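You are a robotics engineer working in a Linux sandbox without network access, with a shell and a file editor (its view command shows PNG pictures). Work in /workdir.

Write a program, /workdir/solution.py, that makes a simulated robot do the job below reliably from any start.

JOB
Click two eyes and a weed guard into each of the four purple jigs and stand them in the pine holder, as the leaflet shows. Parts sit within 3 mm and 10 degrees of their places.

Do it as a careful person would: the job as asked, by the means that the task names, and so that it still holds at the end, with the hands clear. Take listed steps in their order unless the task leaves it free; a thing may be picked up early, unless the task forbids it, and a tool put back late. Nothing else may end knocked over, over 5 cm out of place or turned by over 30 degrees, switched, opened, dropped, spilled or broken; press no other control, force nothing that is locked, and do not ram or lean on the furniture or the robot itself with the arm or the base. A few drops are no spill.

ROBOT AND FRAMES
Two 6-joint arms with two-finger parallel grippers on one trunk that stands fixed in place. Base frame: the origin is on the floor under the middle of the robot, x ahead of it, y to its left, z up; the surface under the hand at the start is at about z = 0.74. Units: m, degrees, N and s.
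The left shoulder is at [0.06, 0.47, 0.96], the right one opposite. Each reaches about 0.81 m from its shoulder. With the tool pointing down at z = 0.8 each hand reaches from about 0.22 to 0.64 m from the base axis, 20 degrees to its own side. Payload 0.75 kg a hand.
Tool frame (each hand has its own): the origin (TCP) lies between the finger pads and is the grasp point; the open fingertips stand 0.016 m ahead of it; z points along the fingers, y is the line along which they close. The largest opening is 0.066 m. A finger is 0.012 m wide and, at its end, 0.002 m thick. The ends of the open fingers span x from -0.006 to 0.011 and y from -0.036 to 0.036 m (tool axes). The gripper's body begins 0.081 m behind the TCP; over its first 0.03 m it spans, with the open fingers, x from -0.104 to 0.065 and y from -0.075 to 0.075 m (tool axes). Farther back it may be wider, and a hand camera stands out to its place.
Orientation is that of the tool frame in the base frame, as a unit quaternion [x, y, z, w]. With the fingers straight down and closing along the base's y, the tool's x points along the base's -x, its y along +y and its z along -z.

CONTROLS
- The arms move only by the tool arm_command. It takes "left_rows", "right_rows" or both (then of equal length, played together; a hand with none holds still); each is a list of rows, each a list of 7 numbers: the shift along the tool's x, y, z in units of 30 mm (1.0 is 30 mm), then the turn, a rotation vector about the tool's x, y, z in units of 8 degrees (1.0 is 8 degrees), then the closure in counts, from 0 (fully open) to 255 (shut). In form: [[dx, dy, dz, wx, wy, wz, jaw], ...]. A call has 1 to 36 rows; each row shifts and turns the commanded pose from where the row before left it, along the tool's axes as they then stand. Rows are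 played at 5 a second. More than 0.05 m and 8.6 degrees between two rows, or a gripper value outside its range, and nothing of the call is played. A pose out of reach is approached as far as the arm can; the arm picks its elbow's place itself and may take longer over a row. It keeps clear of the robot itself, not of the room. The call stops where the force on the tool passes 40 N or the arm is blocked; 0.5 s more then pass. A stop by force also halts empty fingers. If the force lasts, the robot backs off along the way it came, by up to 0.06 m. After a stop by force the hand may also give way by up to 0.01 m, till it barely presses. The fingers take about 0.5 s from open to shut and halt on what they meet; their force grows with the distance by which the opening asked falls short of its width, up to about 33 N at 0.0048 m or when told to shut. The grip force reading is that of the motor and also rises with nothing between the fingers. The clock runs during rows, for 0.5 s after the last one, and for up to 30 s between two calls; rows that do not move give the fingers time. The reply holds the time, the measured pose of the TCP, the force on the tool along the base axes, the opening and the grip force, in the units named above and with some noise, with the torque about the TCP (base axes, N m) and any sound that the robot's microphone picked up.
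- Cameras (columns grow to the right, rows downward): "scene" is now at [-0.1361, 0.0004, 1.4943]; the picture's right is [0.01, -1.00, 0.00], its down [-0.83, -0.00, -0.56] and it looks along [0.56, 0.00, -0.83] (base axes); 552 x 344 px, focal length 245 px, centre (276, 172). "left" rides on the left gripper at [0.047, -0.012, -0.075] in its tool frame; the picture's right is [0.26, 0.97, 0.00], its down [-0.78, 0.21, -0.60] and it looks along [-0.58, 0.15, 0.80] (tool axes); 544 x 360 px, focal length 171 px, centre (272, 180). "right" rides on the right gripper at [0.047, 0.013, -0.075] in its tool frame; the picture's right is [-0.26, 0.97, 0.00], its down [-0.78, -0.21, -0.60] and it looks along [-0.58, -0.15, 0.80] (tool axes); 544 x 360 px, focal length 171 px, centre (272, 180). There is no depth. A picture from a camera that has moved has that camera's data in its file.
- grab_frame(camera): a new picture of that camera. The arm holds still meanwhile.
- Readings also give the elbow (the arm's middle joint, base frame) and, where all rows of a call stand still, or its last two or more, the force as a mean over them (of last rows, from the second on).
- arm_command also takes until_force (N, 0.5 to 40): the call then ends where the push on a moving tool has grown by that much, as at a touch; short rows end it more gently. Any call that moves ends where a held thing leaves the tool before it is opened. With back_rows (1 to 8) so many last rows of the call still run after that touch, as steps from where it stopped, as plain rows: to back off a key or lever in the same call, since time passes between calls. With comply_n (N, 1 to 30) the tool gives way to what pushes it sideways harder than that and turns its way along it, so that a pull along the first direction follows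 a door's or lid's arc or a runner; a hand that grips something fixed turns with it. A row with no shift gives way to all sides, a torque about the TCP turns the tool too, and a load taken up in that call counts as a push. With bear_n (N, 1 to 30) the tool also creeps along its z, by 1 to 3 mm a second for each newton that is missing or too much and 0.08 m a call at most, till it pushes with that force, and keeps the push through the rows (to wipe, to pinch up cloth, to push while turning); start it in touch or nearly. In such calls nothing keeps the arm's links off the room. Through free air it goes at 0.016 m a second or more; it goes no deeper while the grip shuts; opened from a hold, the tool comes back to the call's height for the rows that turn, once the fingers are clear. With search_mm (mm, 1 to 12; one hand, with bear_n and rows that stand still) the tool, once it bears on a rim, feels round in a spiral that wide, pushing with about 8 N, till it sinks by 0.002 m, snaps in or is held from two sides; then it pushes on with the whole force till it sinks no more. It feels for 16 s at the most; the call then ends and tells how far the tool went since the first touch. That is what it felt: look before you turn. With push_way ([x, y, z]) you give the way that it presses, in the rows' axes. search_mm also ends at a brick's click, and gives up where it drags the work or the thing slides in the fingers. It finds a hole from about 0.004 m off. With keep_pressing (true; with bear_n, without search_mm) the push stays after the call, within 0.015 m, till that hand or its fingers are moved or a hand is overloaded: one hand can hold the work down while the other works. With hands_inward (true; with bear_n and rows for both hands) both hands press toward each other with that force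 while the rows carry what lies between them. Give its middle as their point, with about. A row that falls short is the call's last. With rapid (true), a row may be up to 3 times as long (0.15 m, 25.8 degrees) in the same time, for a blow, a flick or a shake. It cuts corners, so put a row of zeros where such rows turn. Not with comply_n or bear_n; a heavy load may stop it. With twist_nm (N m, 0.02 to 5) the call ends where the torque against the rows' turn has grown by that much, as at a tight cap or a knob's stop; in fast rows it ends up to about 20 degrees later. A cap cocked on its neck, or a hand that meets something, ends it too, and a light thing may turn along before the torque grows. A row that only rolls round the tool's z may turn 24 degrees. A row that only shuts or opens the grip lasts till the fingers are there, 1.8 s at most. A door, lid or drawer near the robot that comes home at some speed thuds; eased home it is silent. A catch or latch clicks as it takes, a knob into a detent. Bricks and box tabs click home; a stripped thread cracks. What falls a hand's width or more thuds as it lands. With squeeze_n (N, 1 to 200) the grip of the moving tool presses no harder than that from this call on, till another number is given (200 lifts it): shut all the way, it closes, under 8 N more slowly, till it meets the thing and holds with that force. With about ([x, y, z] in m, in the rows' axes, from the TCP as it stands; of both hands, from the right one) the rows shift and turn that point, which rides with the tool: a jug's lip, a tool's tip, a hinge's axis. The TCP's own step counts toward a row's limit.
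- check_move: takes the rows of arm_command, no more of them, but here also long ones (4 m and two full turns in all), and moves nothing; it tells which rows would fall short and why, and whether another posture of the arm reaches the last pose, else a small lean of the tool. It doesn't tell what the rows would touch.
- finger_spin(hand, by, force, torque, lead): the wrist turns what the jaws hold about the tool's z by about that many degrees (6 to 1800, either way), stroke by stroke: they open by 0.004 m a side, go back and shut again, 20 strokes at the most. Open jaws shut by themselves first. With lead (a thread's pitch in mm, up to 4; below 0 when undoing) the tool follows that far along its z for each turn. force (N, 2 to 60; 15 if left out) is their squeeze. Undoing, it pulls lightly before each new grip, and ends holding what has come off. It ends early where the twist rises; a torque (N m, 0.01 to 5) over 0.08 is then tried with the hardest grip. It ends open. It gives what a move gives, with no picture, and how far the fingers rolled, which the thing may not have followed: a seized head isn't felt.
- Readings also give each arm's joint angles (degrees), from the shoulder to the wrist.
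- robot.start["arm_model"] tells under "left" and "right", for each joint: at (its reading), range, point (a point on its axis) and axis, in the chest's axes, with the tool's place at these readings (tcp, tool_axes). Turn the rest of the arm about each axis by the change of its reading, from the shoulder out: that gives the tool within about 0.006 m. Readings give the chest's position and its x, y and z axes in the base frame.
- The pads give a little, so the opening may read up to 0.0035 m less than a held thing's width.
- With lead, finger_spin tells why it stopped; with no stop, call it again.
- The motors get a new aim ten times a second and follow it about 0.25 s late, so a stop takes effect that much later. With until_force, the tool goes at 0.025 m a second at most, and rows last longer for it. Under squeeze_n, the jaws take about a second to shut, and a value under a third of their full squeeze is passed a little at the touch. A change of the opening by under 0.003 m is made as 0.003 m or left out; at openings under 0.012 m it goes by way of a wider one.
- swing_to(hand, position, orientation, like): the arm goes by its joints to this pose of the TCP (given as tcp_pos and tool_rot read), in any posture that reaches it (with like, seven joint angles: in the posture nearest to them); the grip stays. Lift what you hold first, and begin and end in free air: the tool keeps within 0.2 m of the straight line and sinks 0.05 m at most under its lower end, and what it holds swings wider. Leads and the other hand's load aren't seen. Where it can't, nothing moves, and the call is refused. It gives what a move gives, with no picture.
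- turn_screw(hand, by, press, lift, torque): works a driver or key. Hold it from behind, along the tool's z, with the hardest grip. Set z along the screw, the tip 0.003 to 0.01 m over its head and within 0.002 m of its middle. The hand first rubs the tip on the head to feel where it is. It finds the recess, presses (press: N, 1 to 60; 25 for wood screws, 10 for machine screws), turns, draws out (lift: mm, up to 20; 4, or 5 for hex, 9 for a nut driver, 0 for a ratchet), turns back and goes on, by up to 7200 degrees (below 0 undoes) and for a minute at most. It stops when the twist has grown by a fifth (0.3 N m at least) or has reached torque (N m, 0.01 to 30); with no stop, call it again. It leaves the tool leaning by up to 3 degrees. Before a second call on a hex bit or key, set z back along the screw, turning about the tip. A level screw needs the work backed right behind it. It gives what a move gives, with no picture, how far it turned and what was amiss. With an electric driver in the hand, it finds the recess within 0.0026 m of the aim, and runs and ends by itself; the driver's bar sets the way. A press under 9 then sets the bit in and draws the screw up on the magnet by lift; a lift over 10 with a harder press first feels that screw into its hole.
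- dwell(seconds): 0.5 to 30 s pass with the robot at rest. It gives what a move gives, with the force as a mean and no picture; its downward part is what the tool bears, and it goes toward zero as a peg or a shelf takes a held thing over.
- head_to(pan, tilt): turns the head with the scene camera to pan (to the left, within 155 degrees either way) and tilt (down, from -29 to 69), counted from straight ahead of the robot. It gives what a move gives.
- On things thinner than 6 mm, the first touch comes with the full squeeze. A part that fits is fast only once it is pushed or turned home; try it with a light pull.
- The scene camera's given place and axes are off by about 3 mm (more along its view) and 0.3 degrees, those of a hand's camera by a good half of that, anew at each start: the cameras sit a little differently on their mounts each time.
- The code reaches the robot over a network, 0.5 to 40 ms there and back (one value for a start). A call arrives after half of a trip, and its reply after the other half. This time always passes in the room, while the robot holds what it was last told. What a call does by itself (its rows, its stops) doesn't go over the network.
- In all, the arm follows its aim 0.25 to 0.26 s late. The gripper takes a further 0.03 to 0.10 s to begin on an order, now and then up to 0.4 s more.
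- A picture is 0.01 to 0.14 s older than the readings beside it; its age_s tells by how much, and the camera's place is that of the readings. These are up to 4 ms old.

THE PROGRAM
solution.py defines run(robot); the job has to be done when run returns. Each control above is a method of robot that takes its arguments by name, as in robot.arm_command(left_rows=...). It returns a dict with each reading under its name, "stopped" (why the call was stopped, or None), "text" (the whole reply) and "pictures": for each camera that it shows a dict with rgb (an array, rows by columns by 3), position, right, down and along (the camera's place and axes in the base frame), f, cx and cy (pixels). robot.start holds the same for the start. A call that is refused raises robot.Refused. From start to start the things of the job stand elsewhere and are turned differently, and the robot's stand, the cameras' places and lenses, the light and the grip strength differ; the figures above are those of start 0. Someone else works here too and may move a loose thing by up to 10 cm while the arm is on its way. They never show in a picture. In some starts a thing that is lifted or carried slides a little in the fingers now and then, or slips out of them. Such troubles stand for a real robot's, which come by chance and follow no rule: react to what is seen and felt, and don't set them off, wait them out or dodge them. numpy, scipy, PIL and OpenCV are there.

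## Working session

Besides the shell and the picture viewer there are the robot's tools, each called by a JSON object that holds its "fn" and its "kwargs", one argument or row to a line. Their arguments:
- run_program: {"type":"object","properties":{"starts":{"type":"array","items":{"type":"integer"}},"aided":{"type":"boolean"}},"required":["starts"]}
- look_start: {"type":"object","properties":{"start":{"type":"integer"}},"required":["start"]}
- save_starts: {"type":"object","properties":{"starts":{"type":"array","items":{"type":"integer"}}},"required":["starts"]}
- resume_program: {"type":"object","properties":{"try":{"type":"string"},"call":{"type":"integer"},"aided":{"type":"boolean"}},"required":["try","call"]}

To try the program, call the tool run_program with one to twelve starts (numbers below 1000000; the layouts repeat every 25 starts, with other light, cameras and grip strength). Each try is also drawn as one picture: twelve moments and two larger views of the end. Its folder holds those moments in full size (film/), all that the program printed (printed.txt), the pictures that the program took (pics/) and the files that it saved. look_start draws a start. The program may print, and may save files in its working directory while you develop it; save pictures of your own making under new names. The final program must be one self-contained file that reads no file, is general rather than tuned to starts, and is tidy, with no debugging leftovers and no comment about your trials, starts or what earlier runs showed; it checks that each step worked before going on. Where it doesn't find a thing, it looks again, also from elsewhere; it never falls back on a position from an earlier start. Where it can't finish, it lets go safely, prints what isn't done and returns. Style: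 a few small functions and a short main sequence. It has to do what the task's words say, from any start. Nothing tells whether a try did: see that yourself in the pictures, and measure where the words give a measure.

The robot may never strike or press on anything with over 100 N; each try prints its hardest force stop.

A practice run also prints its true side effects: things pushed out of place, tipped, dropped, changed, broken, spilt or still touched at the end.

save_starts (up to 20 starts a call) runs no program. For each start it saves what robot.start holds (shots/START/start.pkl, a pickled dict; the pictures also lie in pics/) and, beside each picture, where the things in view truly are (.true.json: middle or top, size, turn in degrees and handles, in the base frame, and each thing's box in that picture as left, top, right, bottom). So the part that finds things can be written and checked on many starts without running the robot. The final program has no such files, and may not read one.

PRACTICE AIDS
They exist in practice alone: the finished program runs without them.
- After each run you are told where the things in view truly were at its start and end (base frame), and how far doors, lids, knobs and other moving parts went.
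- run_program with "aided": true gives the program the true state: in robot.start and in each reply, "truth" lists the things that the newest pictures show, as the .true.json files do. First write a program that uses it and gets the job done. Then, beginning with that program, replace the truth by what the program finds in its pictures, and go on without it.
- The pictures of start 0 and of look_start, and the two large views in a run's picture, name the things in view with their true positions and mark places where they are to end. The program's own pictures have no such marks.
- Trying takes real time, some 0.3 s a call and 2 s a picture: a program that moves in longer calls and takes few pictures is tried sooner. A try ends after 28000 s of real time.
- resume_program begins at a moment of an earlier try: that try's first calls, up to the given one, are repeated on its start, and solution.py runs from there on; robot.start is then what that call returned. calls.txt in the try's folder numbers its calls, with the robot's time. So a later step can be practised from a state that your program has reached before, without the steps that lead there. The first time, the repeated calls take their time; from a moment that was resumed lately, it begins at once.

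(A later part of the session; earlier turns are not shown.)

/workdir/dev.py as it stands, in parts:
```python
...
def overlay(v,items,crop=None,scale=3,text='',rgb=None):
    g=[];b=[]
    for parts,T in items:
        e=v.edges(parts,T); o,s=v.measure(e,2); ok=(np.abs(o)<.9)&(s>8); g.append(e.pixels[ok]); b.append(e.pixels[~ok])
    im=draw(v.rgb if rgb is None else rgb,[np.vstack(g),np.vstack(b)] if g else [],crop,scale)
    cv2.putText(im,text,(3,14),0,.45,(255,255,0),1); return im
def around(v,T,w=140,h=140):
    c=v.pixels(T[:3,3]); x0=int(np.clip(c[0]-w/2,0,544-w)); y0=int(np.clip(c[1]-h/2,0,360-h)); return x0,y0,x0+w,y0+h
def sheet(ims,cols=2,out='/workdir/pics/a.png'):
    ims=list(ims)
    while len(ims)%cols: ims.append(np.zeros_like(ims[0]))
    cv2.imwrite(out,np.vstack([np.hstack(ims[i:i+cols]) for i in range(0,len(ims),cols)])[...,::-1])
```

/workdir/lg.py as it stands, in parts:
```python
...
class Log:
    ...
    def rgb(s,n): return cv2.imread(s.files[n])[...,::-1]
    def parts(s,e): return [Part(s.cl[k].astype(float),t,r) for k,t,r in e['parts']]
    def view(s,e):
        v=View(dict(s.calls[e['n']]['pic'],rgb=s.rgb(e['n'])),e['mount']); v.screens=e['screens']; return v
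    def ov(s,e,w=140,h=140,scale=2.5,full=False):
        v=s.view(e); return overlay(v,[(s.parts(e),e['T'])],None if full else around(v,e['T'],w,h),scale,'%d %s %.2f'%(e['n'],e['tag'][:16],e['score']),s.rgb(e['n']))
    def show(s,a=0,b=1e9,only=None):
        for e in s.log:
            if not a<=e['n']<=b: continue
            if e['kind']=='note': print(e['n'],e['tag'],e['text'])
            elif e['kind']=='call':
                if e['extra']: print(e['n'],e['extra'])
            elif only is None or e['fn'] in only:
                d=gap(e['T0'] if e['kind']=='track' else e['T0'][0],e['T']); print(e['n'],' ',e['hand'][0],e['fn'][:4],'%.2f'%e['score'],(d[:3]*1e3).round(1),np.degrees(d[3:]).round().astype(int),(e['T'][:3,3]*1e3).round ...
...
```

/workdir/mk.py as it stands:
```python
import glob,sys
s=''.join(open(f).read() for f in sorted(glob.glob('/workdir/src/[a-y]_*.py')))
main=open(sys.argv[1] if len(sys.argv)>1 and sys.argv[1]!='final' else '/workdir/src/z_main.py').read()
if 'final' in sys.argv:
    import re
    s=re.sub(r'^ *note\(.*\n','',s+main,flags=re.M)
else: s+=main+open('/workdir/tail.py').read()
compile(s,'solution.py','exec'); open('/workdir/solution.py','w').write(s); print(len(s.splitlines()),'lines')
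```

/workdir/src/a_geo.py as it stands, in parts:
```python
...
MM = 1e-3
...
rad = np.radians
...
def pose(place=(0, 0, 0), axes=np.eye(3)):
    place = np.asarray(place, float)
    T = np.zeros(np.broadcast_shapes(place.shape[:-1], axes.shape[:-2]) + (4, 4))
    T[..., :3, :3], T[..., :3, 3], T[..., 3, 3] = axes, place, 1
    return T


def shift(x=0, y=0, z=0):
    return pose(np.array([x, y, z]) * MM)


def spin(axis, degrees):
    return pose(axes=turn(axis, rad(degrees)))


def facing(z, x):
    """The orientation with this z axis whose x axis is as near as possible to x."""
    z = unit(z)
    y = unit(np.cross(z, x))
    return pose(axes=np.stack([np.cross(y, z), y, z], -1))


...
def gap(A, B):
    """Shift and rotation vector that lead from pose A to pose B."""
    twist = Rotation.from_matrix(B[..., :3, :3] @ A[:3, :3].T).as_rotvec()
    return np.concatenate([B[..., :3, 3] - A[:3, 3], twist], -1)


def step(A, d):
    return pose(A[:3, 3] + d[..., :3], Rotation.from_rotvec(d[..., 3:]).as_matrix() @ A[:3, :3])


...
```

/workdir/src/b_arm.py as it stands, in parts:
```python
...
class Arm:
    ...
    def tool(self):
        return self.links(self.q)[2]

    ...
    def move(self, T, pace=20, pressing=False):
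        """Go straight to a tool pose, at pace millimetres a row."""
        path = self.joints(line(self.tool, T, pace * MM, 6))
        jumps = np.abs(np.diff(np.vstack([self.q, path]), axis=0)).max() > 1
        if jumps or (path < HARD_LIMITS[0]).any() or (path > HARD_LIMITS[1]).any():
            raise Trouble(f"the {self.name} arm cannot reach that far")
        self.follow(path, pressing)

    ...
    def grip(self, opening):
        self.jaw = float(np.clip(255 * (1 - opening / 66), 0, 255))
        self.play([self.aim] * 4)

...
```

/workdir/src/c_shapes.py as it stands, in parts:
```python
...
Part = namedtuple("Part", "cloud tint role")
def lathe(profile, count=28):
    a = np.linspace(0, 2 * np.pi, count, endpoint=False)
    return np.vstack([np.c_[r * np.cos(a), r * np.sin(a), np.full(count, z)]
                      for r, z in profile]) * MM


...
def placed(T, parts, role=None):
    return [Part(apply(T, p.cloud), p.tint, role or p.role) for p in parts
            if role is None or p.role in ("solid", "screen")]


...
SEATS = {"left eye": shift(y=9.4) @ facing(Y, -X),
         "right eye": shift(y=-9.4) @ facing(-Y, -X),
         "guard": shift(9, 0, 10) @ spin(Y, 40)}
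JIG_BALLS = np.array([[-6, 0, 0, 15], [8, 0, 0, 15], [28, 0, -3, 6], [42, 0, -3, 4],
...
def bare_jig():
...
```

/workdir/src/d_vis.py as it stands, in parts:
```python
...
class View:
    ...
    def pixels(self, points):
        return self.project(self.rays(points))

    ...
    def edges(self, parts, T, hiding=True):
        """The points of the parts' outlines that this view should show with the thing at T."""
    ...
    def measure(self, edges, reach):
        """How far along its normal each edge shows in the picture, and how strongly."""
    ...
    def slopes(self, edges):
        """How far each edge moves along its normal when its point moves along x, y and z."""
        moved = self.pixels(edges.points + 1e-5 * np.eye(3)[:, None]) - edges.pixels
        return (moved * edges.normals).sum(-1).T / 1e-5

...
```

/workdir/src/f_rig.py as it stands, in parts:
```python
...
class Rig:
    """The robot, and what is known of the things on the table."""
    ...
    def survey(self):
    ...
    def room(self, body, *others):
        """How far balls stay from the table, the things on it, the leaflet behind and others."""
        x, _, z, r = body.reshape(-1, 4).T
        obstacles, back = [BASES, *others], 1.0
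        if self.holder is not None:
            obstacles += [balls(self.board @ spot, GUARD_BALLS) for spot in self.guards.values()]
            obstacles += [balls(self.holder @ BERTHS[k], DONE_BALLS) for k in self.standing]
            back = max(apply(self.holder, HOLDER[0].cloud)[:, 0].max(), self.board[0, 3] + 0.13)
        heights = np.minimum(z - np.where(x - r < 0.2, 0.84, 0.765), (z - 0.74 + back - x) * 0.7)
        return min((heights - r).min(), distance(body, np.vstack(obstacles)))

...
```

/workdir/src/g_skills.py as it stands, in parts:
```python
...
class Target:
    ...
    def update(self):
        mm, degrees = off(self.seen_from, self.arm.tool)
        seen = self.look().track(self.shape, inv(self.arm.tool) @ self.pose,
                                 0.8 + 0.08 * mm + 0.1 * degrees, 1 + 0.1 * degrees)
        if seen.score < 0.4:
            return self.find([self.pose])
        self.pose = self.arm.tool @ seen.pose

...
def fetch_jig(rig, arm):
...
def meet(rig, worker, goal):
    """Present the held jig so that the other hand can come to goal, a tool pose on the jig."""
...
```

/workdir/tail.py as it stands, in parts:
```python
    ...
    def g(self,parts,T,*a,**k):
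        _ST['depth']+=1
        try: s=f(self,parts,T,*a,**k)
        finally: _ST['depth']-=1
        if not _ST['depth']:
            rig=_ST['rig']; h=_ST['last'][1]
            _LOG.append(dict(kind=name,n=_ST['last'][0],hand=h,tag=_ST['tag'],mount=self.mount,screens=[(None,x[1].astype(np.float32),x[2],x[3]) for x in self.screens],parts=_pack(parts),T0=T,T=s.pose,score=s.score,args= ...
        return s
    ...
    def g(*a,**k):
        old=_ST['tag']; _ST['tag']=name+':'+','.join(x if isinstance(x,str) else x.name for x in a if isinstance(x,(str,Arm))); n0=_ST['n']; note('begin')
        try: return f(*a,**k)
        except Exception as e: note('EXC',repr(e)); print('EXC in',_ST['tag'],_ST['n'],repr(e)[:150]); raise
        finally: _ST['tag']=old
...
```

```bash
cd /workdir && sed -i "s/if e\['extra'\]: print/if e['extra'] not in ([],['taken']): print/" lg.py && python -c "
from lg import *
l=Log(); l.show(201,300,only=('find','update'))
E=[e for e in l.looks if e['n'] in (22,26,36,44,67,90,108,126,131,137,147,175,200)]
sheet([l.ov(e,150,150,2.2) for e in E][:15],5)
for n in (40,42,44,172,175): print(n,[(t['name'][:5],t['centre'],t['yaw'],t['tilt']) for t in l.calls[n]['r']['truth'] if t['centre'][2]>.8])
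"
```

```text
203   r upda 0.83 [ 0.4  0.  -0.6] [0 0 0] [ 4.8 -0.3 32.4]
206   r upda 0.84 [0.  0.7 0.6] [-1  0  0] [ 4.   0.6 34.6]
207 fit:right,right eye push 6.51 2.52 9.73 
208 fit:right,right eye push 9.51 0.94 10.05 
209 fit:right,right eye push 12.51 -0.02 12.47 
210 fit:right,right eye push 15.51 -0.35 12.93 
211 ['heard: snap']
211 fit:right,right eye push 18.51 -0.75 13.35 heard: snap
221   r find 0.78 [-1.4 16.4  3.8] [ 3 -5  2] [  3.3  15.7 125.4]
223   r upda 0.26 [ 0.4 -2.7  9.2] [0 0 0] [ 5.4 -2.4 57.4]
224   r find 0.78 [ 4.8 -3.  -2.6] [ 0 -4  5] [ 9.7 -2.6 45.6]
226   r upda 0.80 [ 0.1 -0.8 -1.5] [ 0 -6  6] [ 5.4 -0.6 48.7]
228   r upda 0.75 [ 1.6 -1.2 -1.9] [ 0 -5  4] [ 7.  -2.4 46.6]
230   r upda 0.71 [ 0.8 -2.4 -1.4] [ 0 -6  5] [ 4.6 -2.9 45.7]
232   r upda 0.39 [ 1.5 -4.6  0.6] [ 1 -2  4] [ 5.1 -4.2 49.1]
233   r find 0.68 [ 1.2 -4.6  0.3] [ 0 -8  3] [ 4.8 -4.2 48.8]
235   r upda 0.13 [-0.3  0.4 -0.2] [0 0 0] [ 4.3  0.6 48.3]
236   r find 0.70 [ 6.4 -6.3 -3.5] [ 6 -1  6] [11.  -6.1 45. ]
40 [('musky', [0.408, 0.307, 0.832], -67.0, 90), ('stem ', [0.427, -0.232, 0.825], -78.0, 1)]
42 [('musky', [0.455, 0.018, 0.954], 3.0, 130), ('stem ', [0.427, -0.232, 0.825], -78.0, 1), ('jig l', [0.758, 0.078, 0.873], -90.0, 0)]
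44 [('musky', [0.455, 0.017, 0.955], 3.0, 130), ('stem ', [0.455, -0.045, 0.992], -168.0, 85), ('jig l', [0.758, 0.078, 0.873], -90.0, 0)]
172 [('musky', [0.399, 0.026, 0.901], -143.0, 108), ('stem ', [0.416, 0.035, 0.932], 90.0, 46), ('stem ', [0.479, -0.222, 0.822], -78.0, 0)]
175 [('musky', [0.484, -0.008, 0.96], 4.0, 69), ('stem ', [0.466, 0.002, 0.99], -16.0, 85), ('stem ', [0.48, -0.223, 0.823], -78.0, 0), ('jig l', [0.758, 0.078, 0.873], -90.0, 0)]
```

View /workdir/pics/a.png

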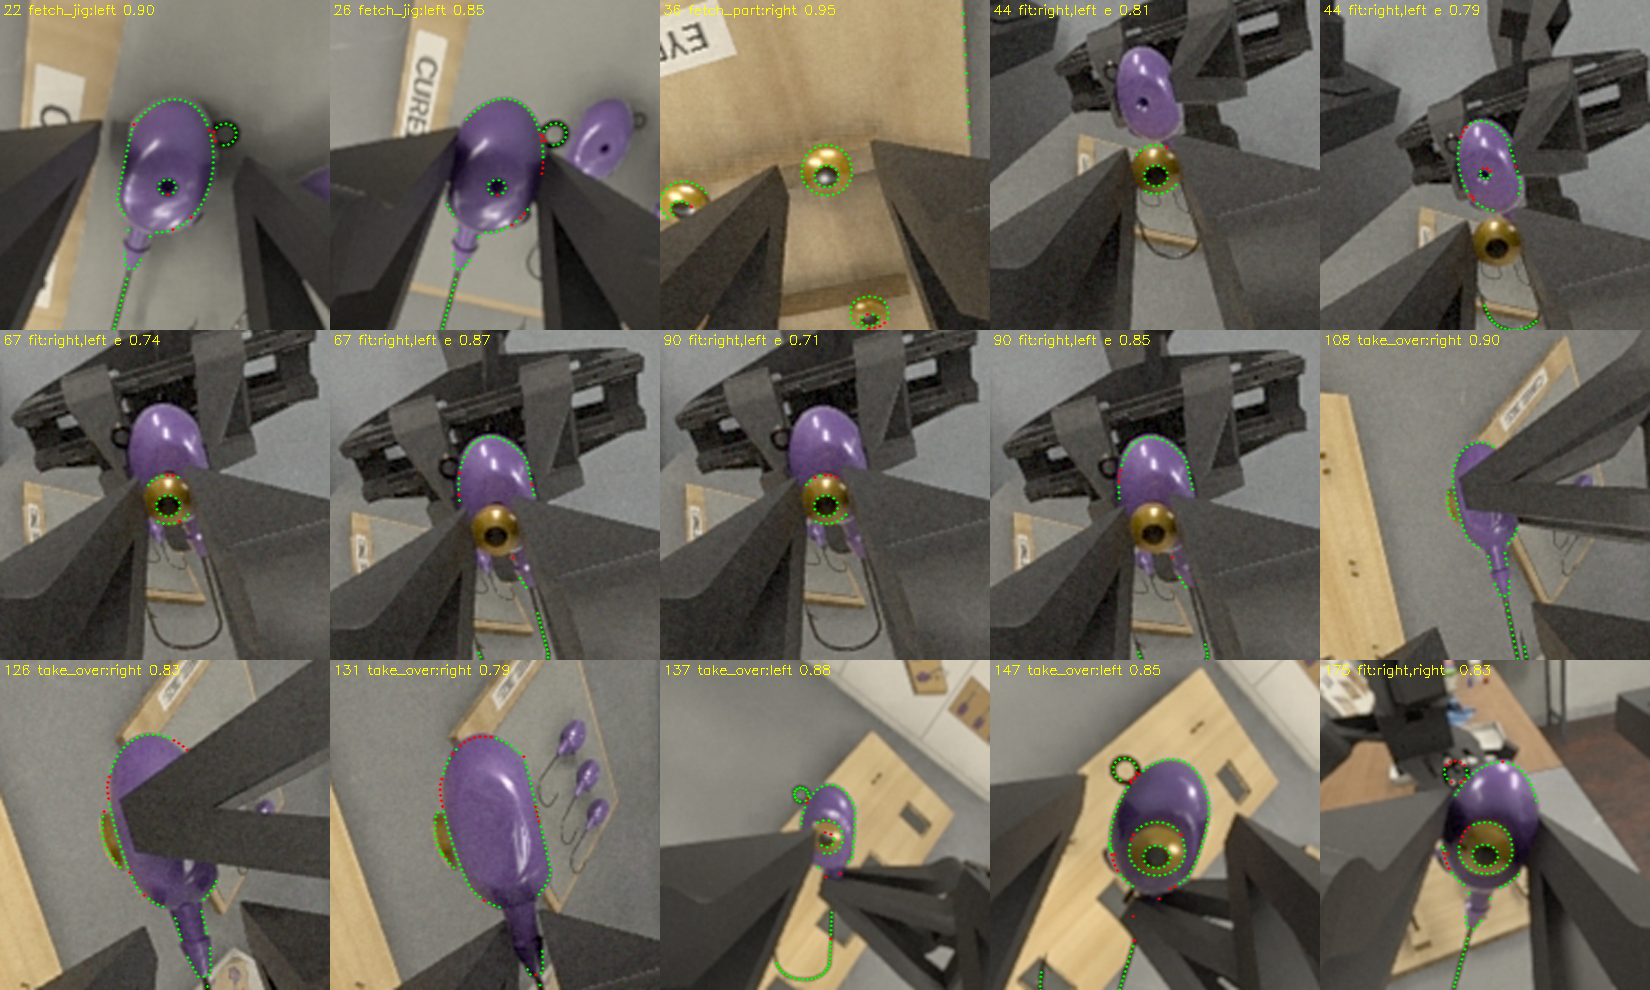

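```bash
cd /workdir && python -c "
from lg import *
l=Log()
E=[e for e in l.looks if e['n']>215 and e['fn']!='inspect']
sheet([l.ov(e,130,130,3) for e in E][:8],4)
print([t for t in l.calls[42]['r']['truth'] if 'leaf' in t['name']])
"
```

```text
[{'name': 'jig leaflet', 'centre': [0.758, 0.078, 0.873], 'size': [0.42, 0.193, 0.265], 'yaw': -90.0, 'tilt': 0, 'foot_top_z': [0.74, 1.005]}]
```

View /workdir/pics/a.png

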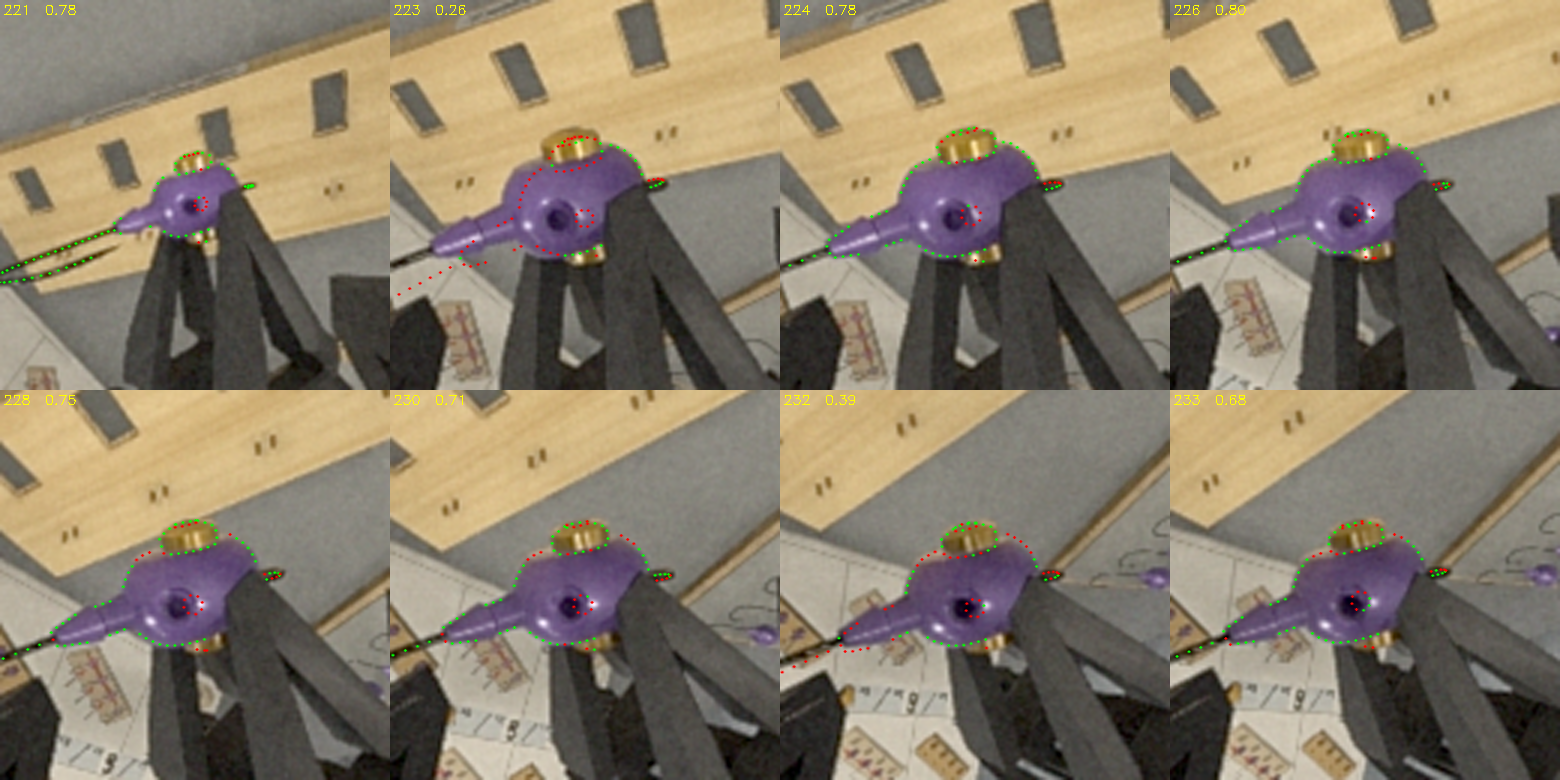

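```bash
cd /workdir && python - <<'E'
s=open('src/f_rig.py').read()
s=s.replace("(z - 0.74 + back - x) * 0.7)","0.59 * (z - 0.74) + 0.81 * (back - x))")
open('src/f_rig.py','w').write(s)
s=open('src/c_shapes.py').read()
s=s.replace('"guard": shift(9, 0, 10) @ spin(Y, 40)}','"guard": shift(11.5, 0, 8.5) @ spin(Y, 45)}')
open('src/c_shapes.py','w').write(s)
E
cat > e1.py <<'E'
def run(robot):
    rig=Rig(robot); L,R=rig.arms
    rig.survey()
    fetch_jig(rig,L)
    R.grip(66)
    for way,side in (((-.7,0,-.7),X),((-.5,0,-.85),X),((-.85,0,-.5),Z),((-.6,-.4,-.6),Z),((-.2,-.5,-.85),X),((-.5,-.8,-.5),X),((0,-1,-.1),Z),((-.3,-1,-.3),Y)):
        # camera ray along `way`
        G=pose(np.array([11.5,0,8.5])*MM)@facing(np.array(way),side)@spin(Y,22)@shift(-6,0,-22)
        try:
            t=meet(rig,R,G); t.shape=[p for p in t.shape if p.tint!='hole']
            for b in (35,10,0):
                R.move(t.pose@G@shift(z=-b)); t.update()
            R.move(R.tool@shift(z=-60))
        except Trouble as e: print(way,e)
E
python mk.py e1.py
```

```text
1017 lines
```

{"fn": "run_program", "kwargs": {
  "starts": [2]
}}

```text
start 2: the program ran to its end; ended at 169 s after 115 calls; force stops 0; side effects: wj jig1 is still touched; picture: runs/024_start2/film.png
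truly, at the start (base frame, m): pine jig holder middle [0.433, 0.147, 0.756], turned -179.0 degrees; musky jig middle [0.361, 0.357, 0.764], turned -52.0 degrees; musky jig middle [0.399, 0.379, 0.764], turned -57.0 degrees; musky jig middle [0.436, 0.412, 0.764], turned -50.0 degrees; musky jig middle [0.474, 0.434, 0.764], turned -55.0 degrees; stem eye middle [0.37, -0.121, 0.763], turned -95.0 degrees; stem eye middle [0.425, -0.126, 0.763], turned -95.0 degrees; long weed guard middle [0.495, -0.126, 0.785], turned -95.0 degrees; stem eye middle [0.366, -0.16, 0.763], turned -95.0 degrees; stem eye middle [0.421, -0.166, 0.763], turned -95.0 degrees; long weed guard middle [0.491, -0.17, 0.785], turned -95.0 degrees; stem eye middle [0.363, -0.2, 0.763], turned -95.0 degrees; stem eye middle [0.417, -0.205, 0.763], turned -95.0 degrees; long weed guard middle [0.487, -0.214, 0.785], turned -95.0 degrees; stem eye middle [0.359, -0.24, 0.763], turned -95.0 degrees; stem eye middle [0.414, -0.245, 0.763], turned -95.0 degrees
truly, at the end (base frame, m): pine jig holder middle [0.433, 0.147, 0.756], turned -179.0 degrees; musky jig middle [0.399, -0.025, 1.028], turned -5.0 degrees; musky jig middle [0.399, 0.379, 0.764], turned -57.0 degrees; musky jig middle [0.436, 0.412, 0.764], turned -50.0 degrees; musky jig middle [0.474, 0.434, 0.764], turned -55.0 degrees; stem eye middle [0.37, -0.121, 0.763], turned -95.0 degrees; stem eye middle [0.425, -0.126, 0.763], turned -95.0 degrees; eye and guard board middle [0.429, -0.186, 0.752], turned -95.0 degrees; jig leaflet middle [0.727, 0.024, 0.873], turned -94.0 degrees
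(-0.6, -0.4, -0.6) the thing is not where it was expected
calls 115
```

```bash
cd /workdir && python -c "
from lg import *
l=Log()
E=[e for e in l.looks if e['n']>27 and e['fn']!='inspect']
print([(e['n'],round(e['score'],2)) for e in E])
E=[e for e in E if norm(e['T'][:3,3])<.045 or e['score']<.5]
sheet([l.ov(e,130,130,2.6) for e in E][:20],5)
"
```

```text
[(33, np.float64(0.77)), (35, np.float64(0.89)), (37, np.float64(0.81)), (39, np.float64(0.25)), (40, np.float64(0.85)), (45, np.float64(0.85)), (47, np.float64(0.68)), (49, np.float64(0.82)), (51, np.float64(0.22)), (52, np.float64(0.86)), (58, np.float64(0.76)), (60, np.float64(0.83)), (62, np.float64(0.82)), (64, np.float64(0.77)), (71, np.float64(0.0)), (75, np.float64(0.86)), (77, np.float64(0.8)), (79, np.float64(0.82)), (81, np.float64(0.74)), (86, np.float64(0.78)), (88, np.float64(0.86)), (90, np.float64(0.8)), (92, np.float64(0.84)), (97, np.float64(0.79)), (99, np.float64(0.8)), (101, np.float64(0.88)), (103, np.float64(0.85)), (108, np.float64(0.79)), (110, np.float64(0.74)), (112, np.float64(0.79)), (114, np.float64(0.75))]
```

View /workdir/pics/a.png

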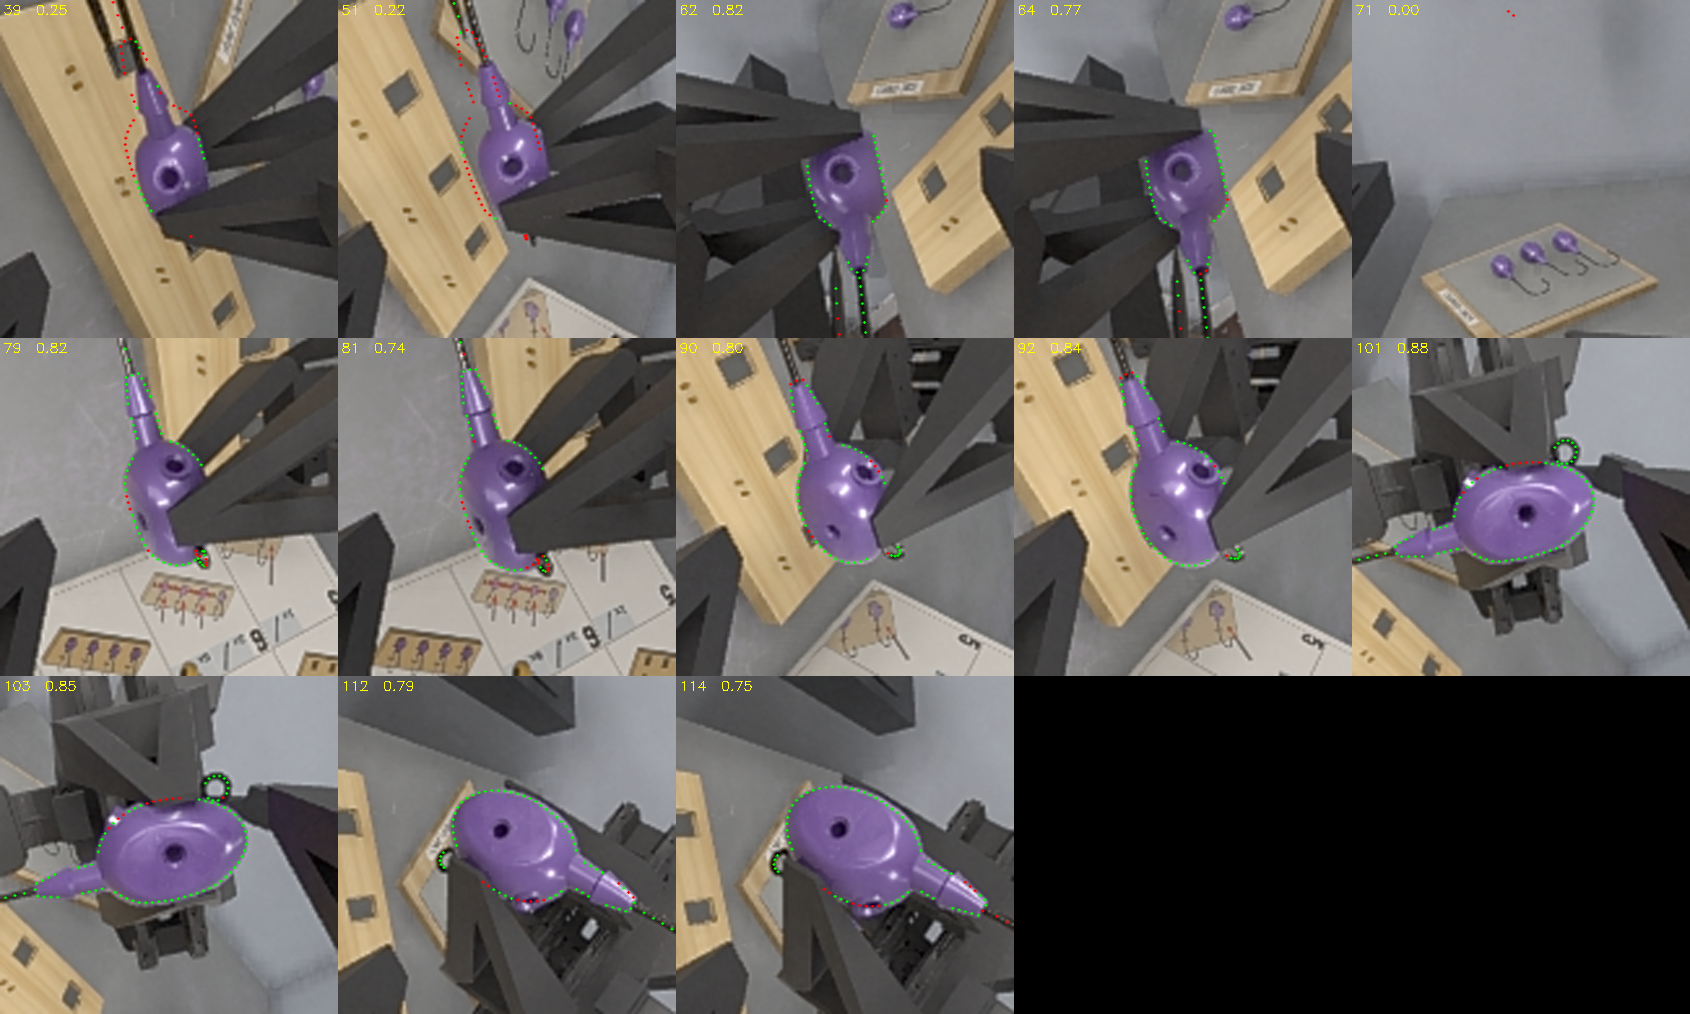

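```bash
cd /workdir && cat > bun.py <<'E'
from lg import *
def bundle(views,shape,x,Ts,sdx,reaches=(4,3,3,2,2,2,2),sdT=(3,2)):
    x=np.array(x,float); x0=x.copy(); nx=len(x); N=nx+6*len(views); T0=list(Ts); Ts=list(Ts)
    def signed(v,parts,T,e):  # distance of e.pixels' outline under altered shape, by nearest sample
        f=v.edges(parts,T); D=cdist(e.pixels,f.pixels)+1e3*(e.tints[:,None]!=f.tints[None])+5*(1-e.normals@f.normals.T); k=D.argmin(1)
        return np.where(D.min(1)<2,((f.pixels[k]-e.pixels)*(e.normals+f.normals[k])/2).sum(1),0)
    for reach in reaches:
        H=np.zeros((N,N)); g=np.zeros(N)
        for m,v in enumerate(views):
            T=Ts[m]; e=v.edges(shape(x,m),T); o,b=v.measure(e,reach); G=v.slopes(e); J=np.hstack([G,np.cross(e.points-T[:3,3],G)])
            h=np.minimum(np.array(sdx)*.15,1.)
            A=np.array([(signed(v,shape(x+d,m),T,e)-signed(v,shape(x-d,m),T,e))/(2*d.sum()) for d in np.diag(h)]).T
            J=np.hstack([A,J]); w=6*np.clip(b/6-1,0,1)/(1+(o/(.35*reach))**2)**2
            ix=np.r_[:nx,nx+6*m:nx+6*m+6]; H[np.ix_(ix,ix)]+=J.T@(J*w[:,None]); g[ix]+=J.T@(w*o)
        pw=1/np.r_[sdx,np.tile(np.repeat([sdT[0]*MM,rad(sdT[1])],3),len(views))]**2
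        H+=np.diag(pw); d=solve(H,g+pw*np.concatenate([x0-x]+[gap(a,b) for a,b in zip(Ts,T0)]))
        x=x+d[:nx]; Ts=[step(T,d[nx+6*m:nx+6*m+6]) for m,T in enumerate(Ts)]
    return x,np.sqrt(np.diag(inv(H)))[:nx],Ts
E
cat > t3.py <<'E'
from bun import *
np.set_printoptions(precision=2)
l=Log('024'); E=[e for e in l.looks if e['n'] in (37,40,49,52,62,64,79,81,90,92,101,103,112,114) and e['fn']!='inspect']
V=[l.view(e) for e in E]; scr=[[p for p in l.parts(e) if p.role=='screen'] for e in E]
def shape(x,m):
    S=shift(x[0],0,x[1])@spin(Y,x[2]); hole=[Part(lathe([(2.07,0)],20),'hole','mark')]
    return bare_jig()+scr[m]+placed(SEATS['left eye'],hole)+placed(SEATS['right eye'],hole)+placed(S,[Part(lathe([(x[3],0)],20),'hole','mark'),Part(lathe([(x[4],0),(x[4],-4)],20),'purple','solid')])
x,sd,Ts=bundle(V,shape,[11.5,9.5,40,2.6,3.6],[e['T'] for e in E],[2,2,10,1,1],(4,4,3,3,3,2,2,2,2,2))
print(x,sd)
sheet([overlay(v,[(shape(x,m),T)],around(v,T@shift(10,0,5),70,70),4.8,'',l.rgb(e['n'])) for m,(v,T,e) in enumerate(zip(V,Ts,E))],5)
E
python t3.py
```

```text
[12.53  9.09 38.51  2.81  3.6 ] [0.13 0.1  2.95 0.04 1.  ]
```

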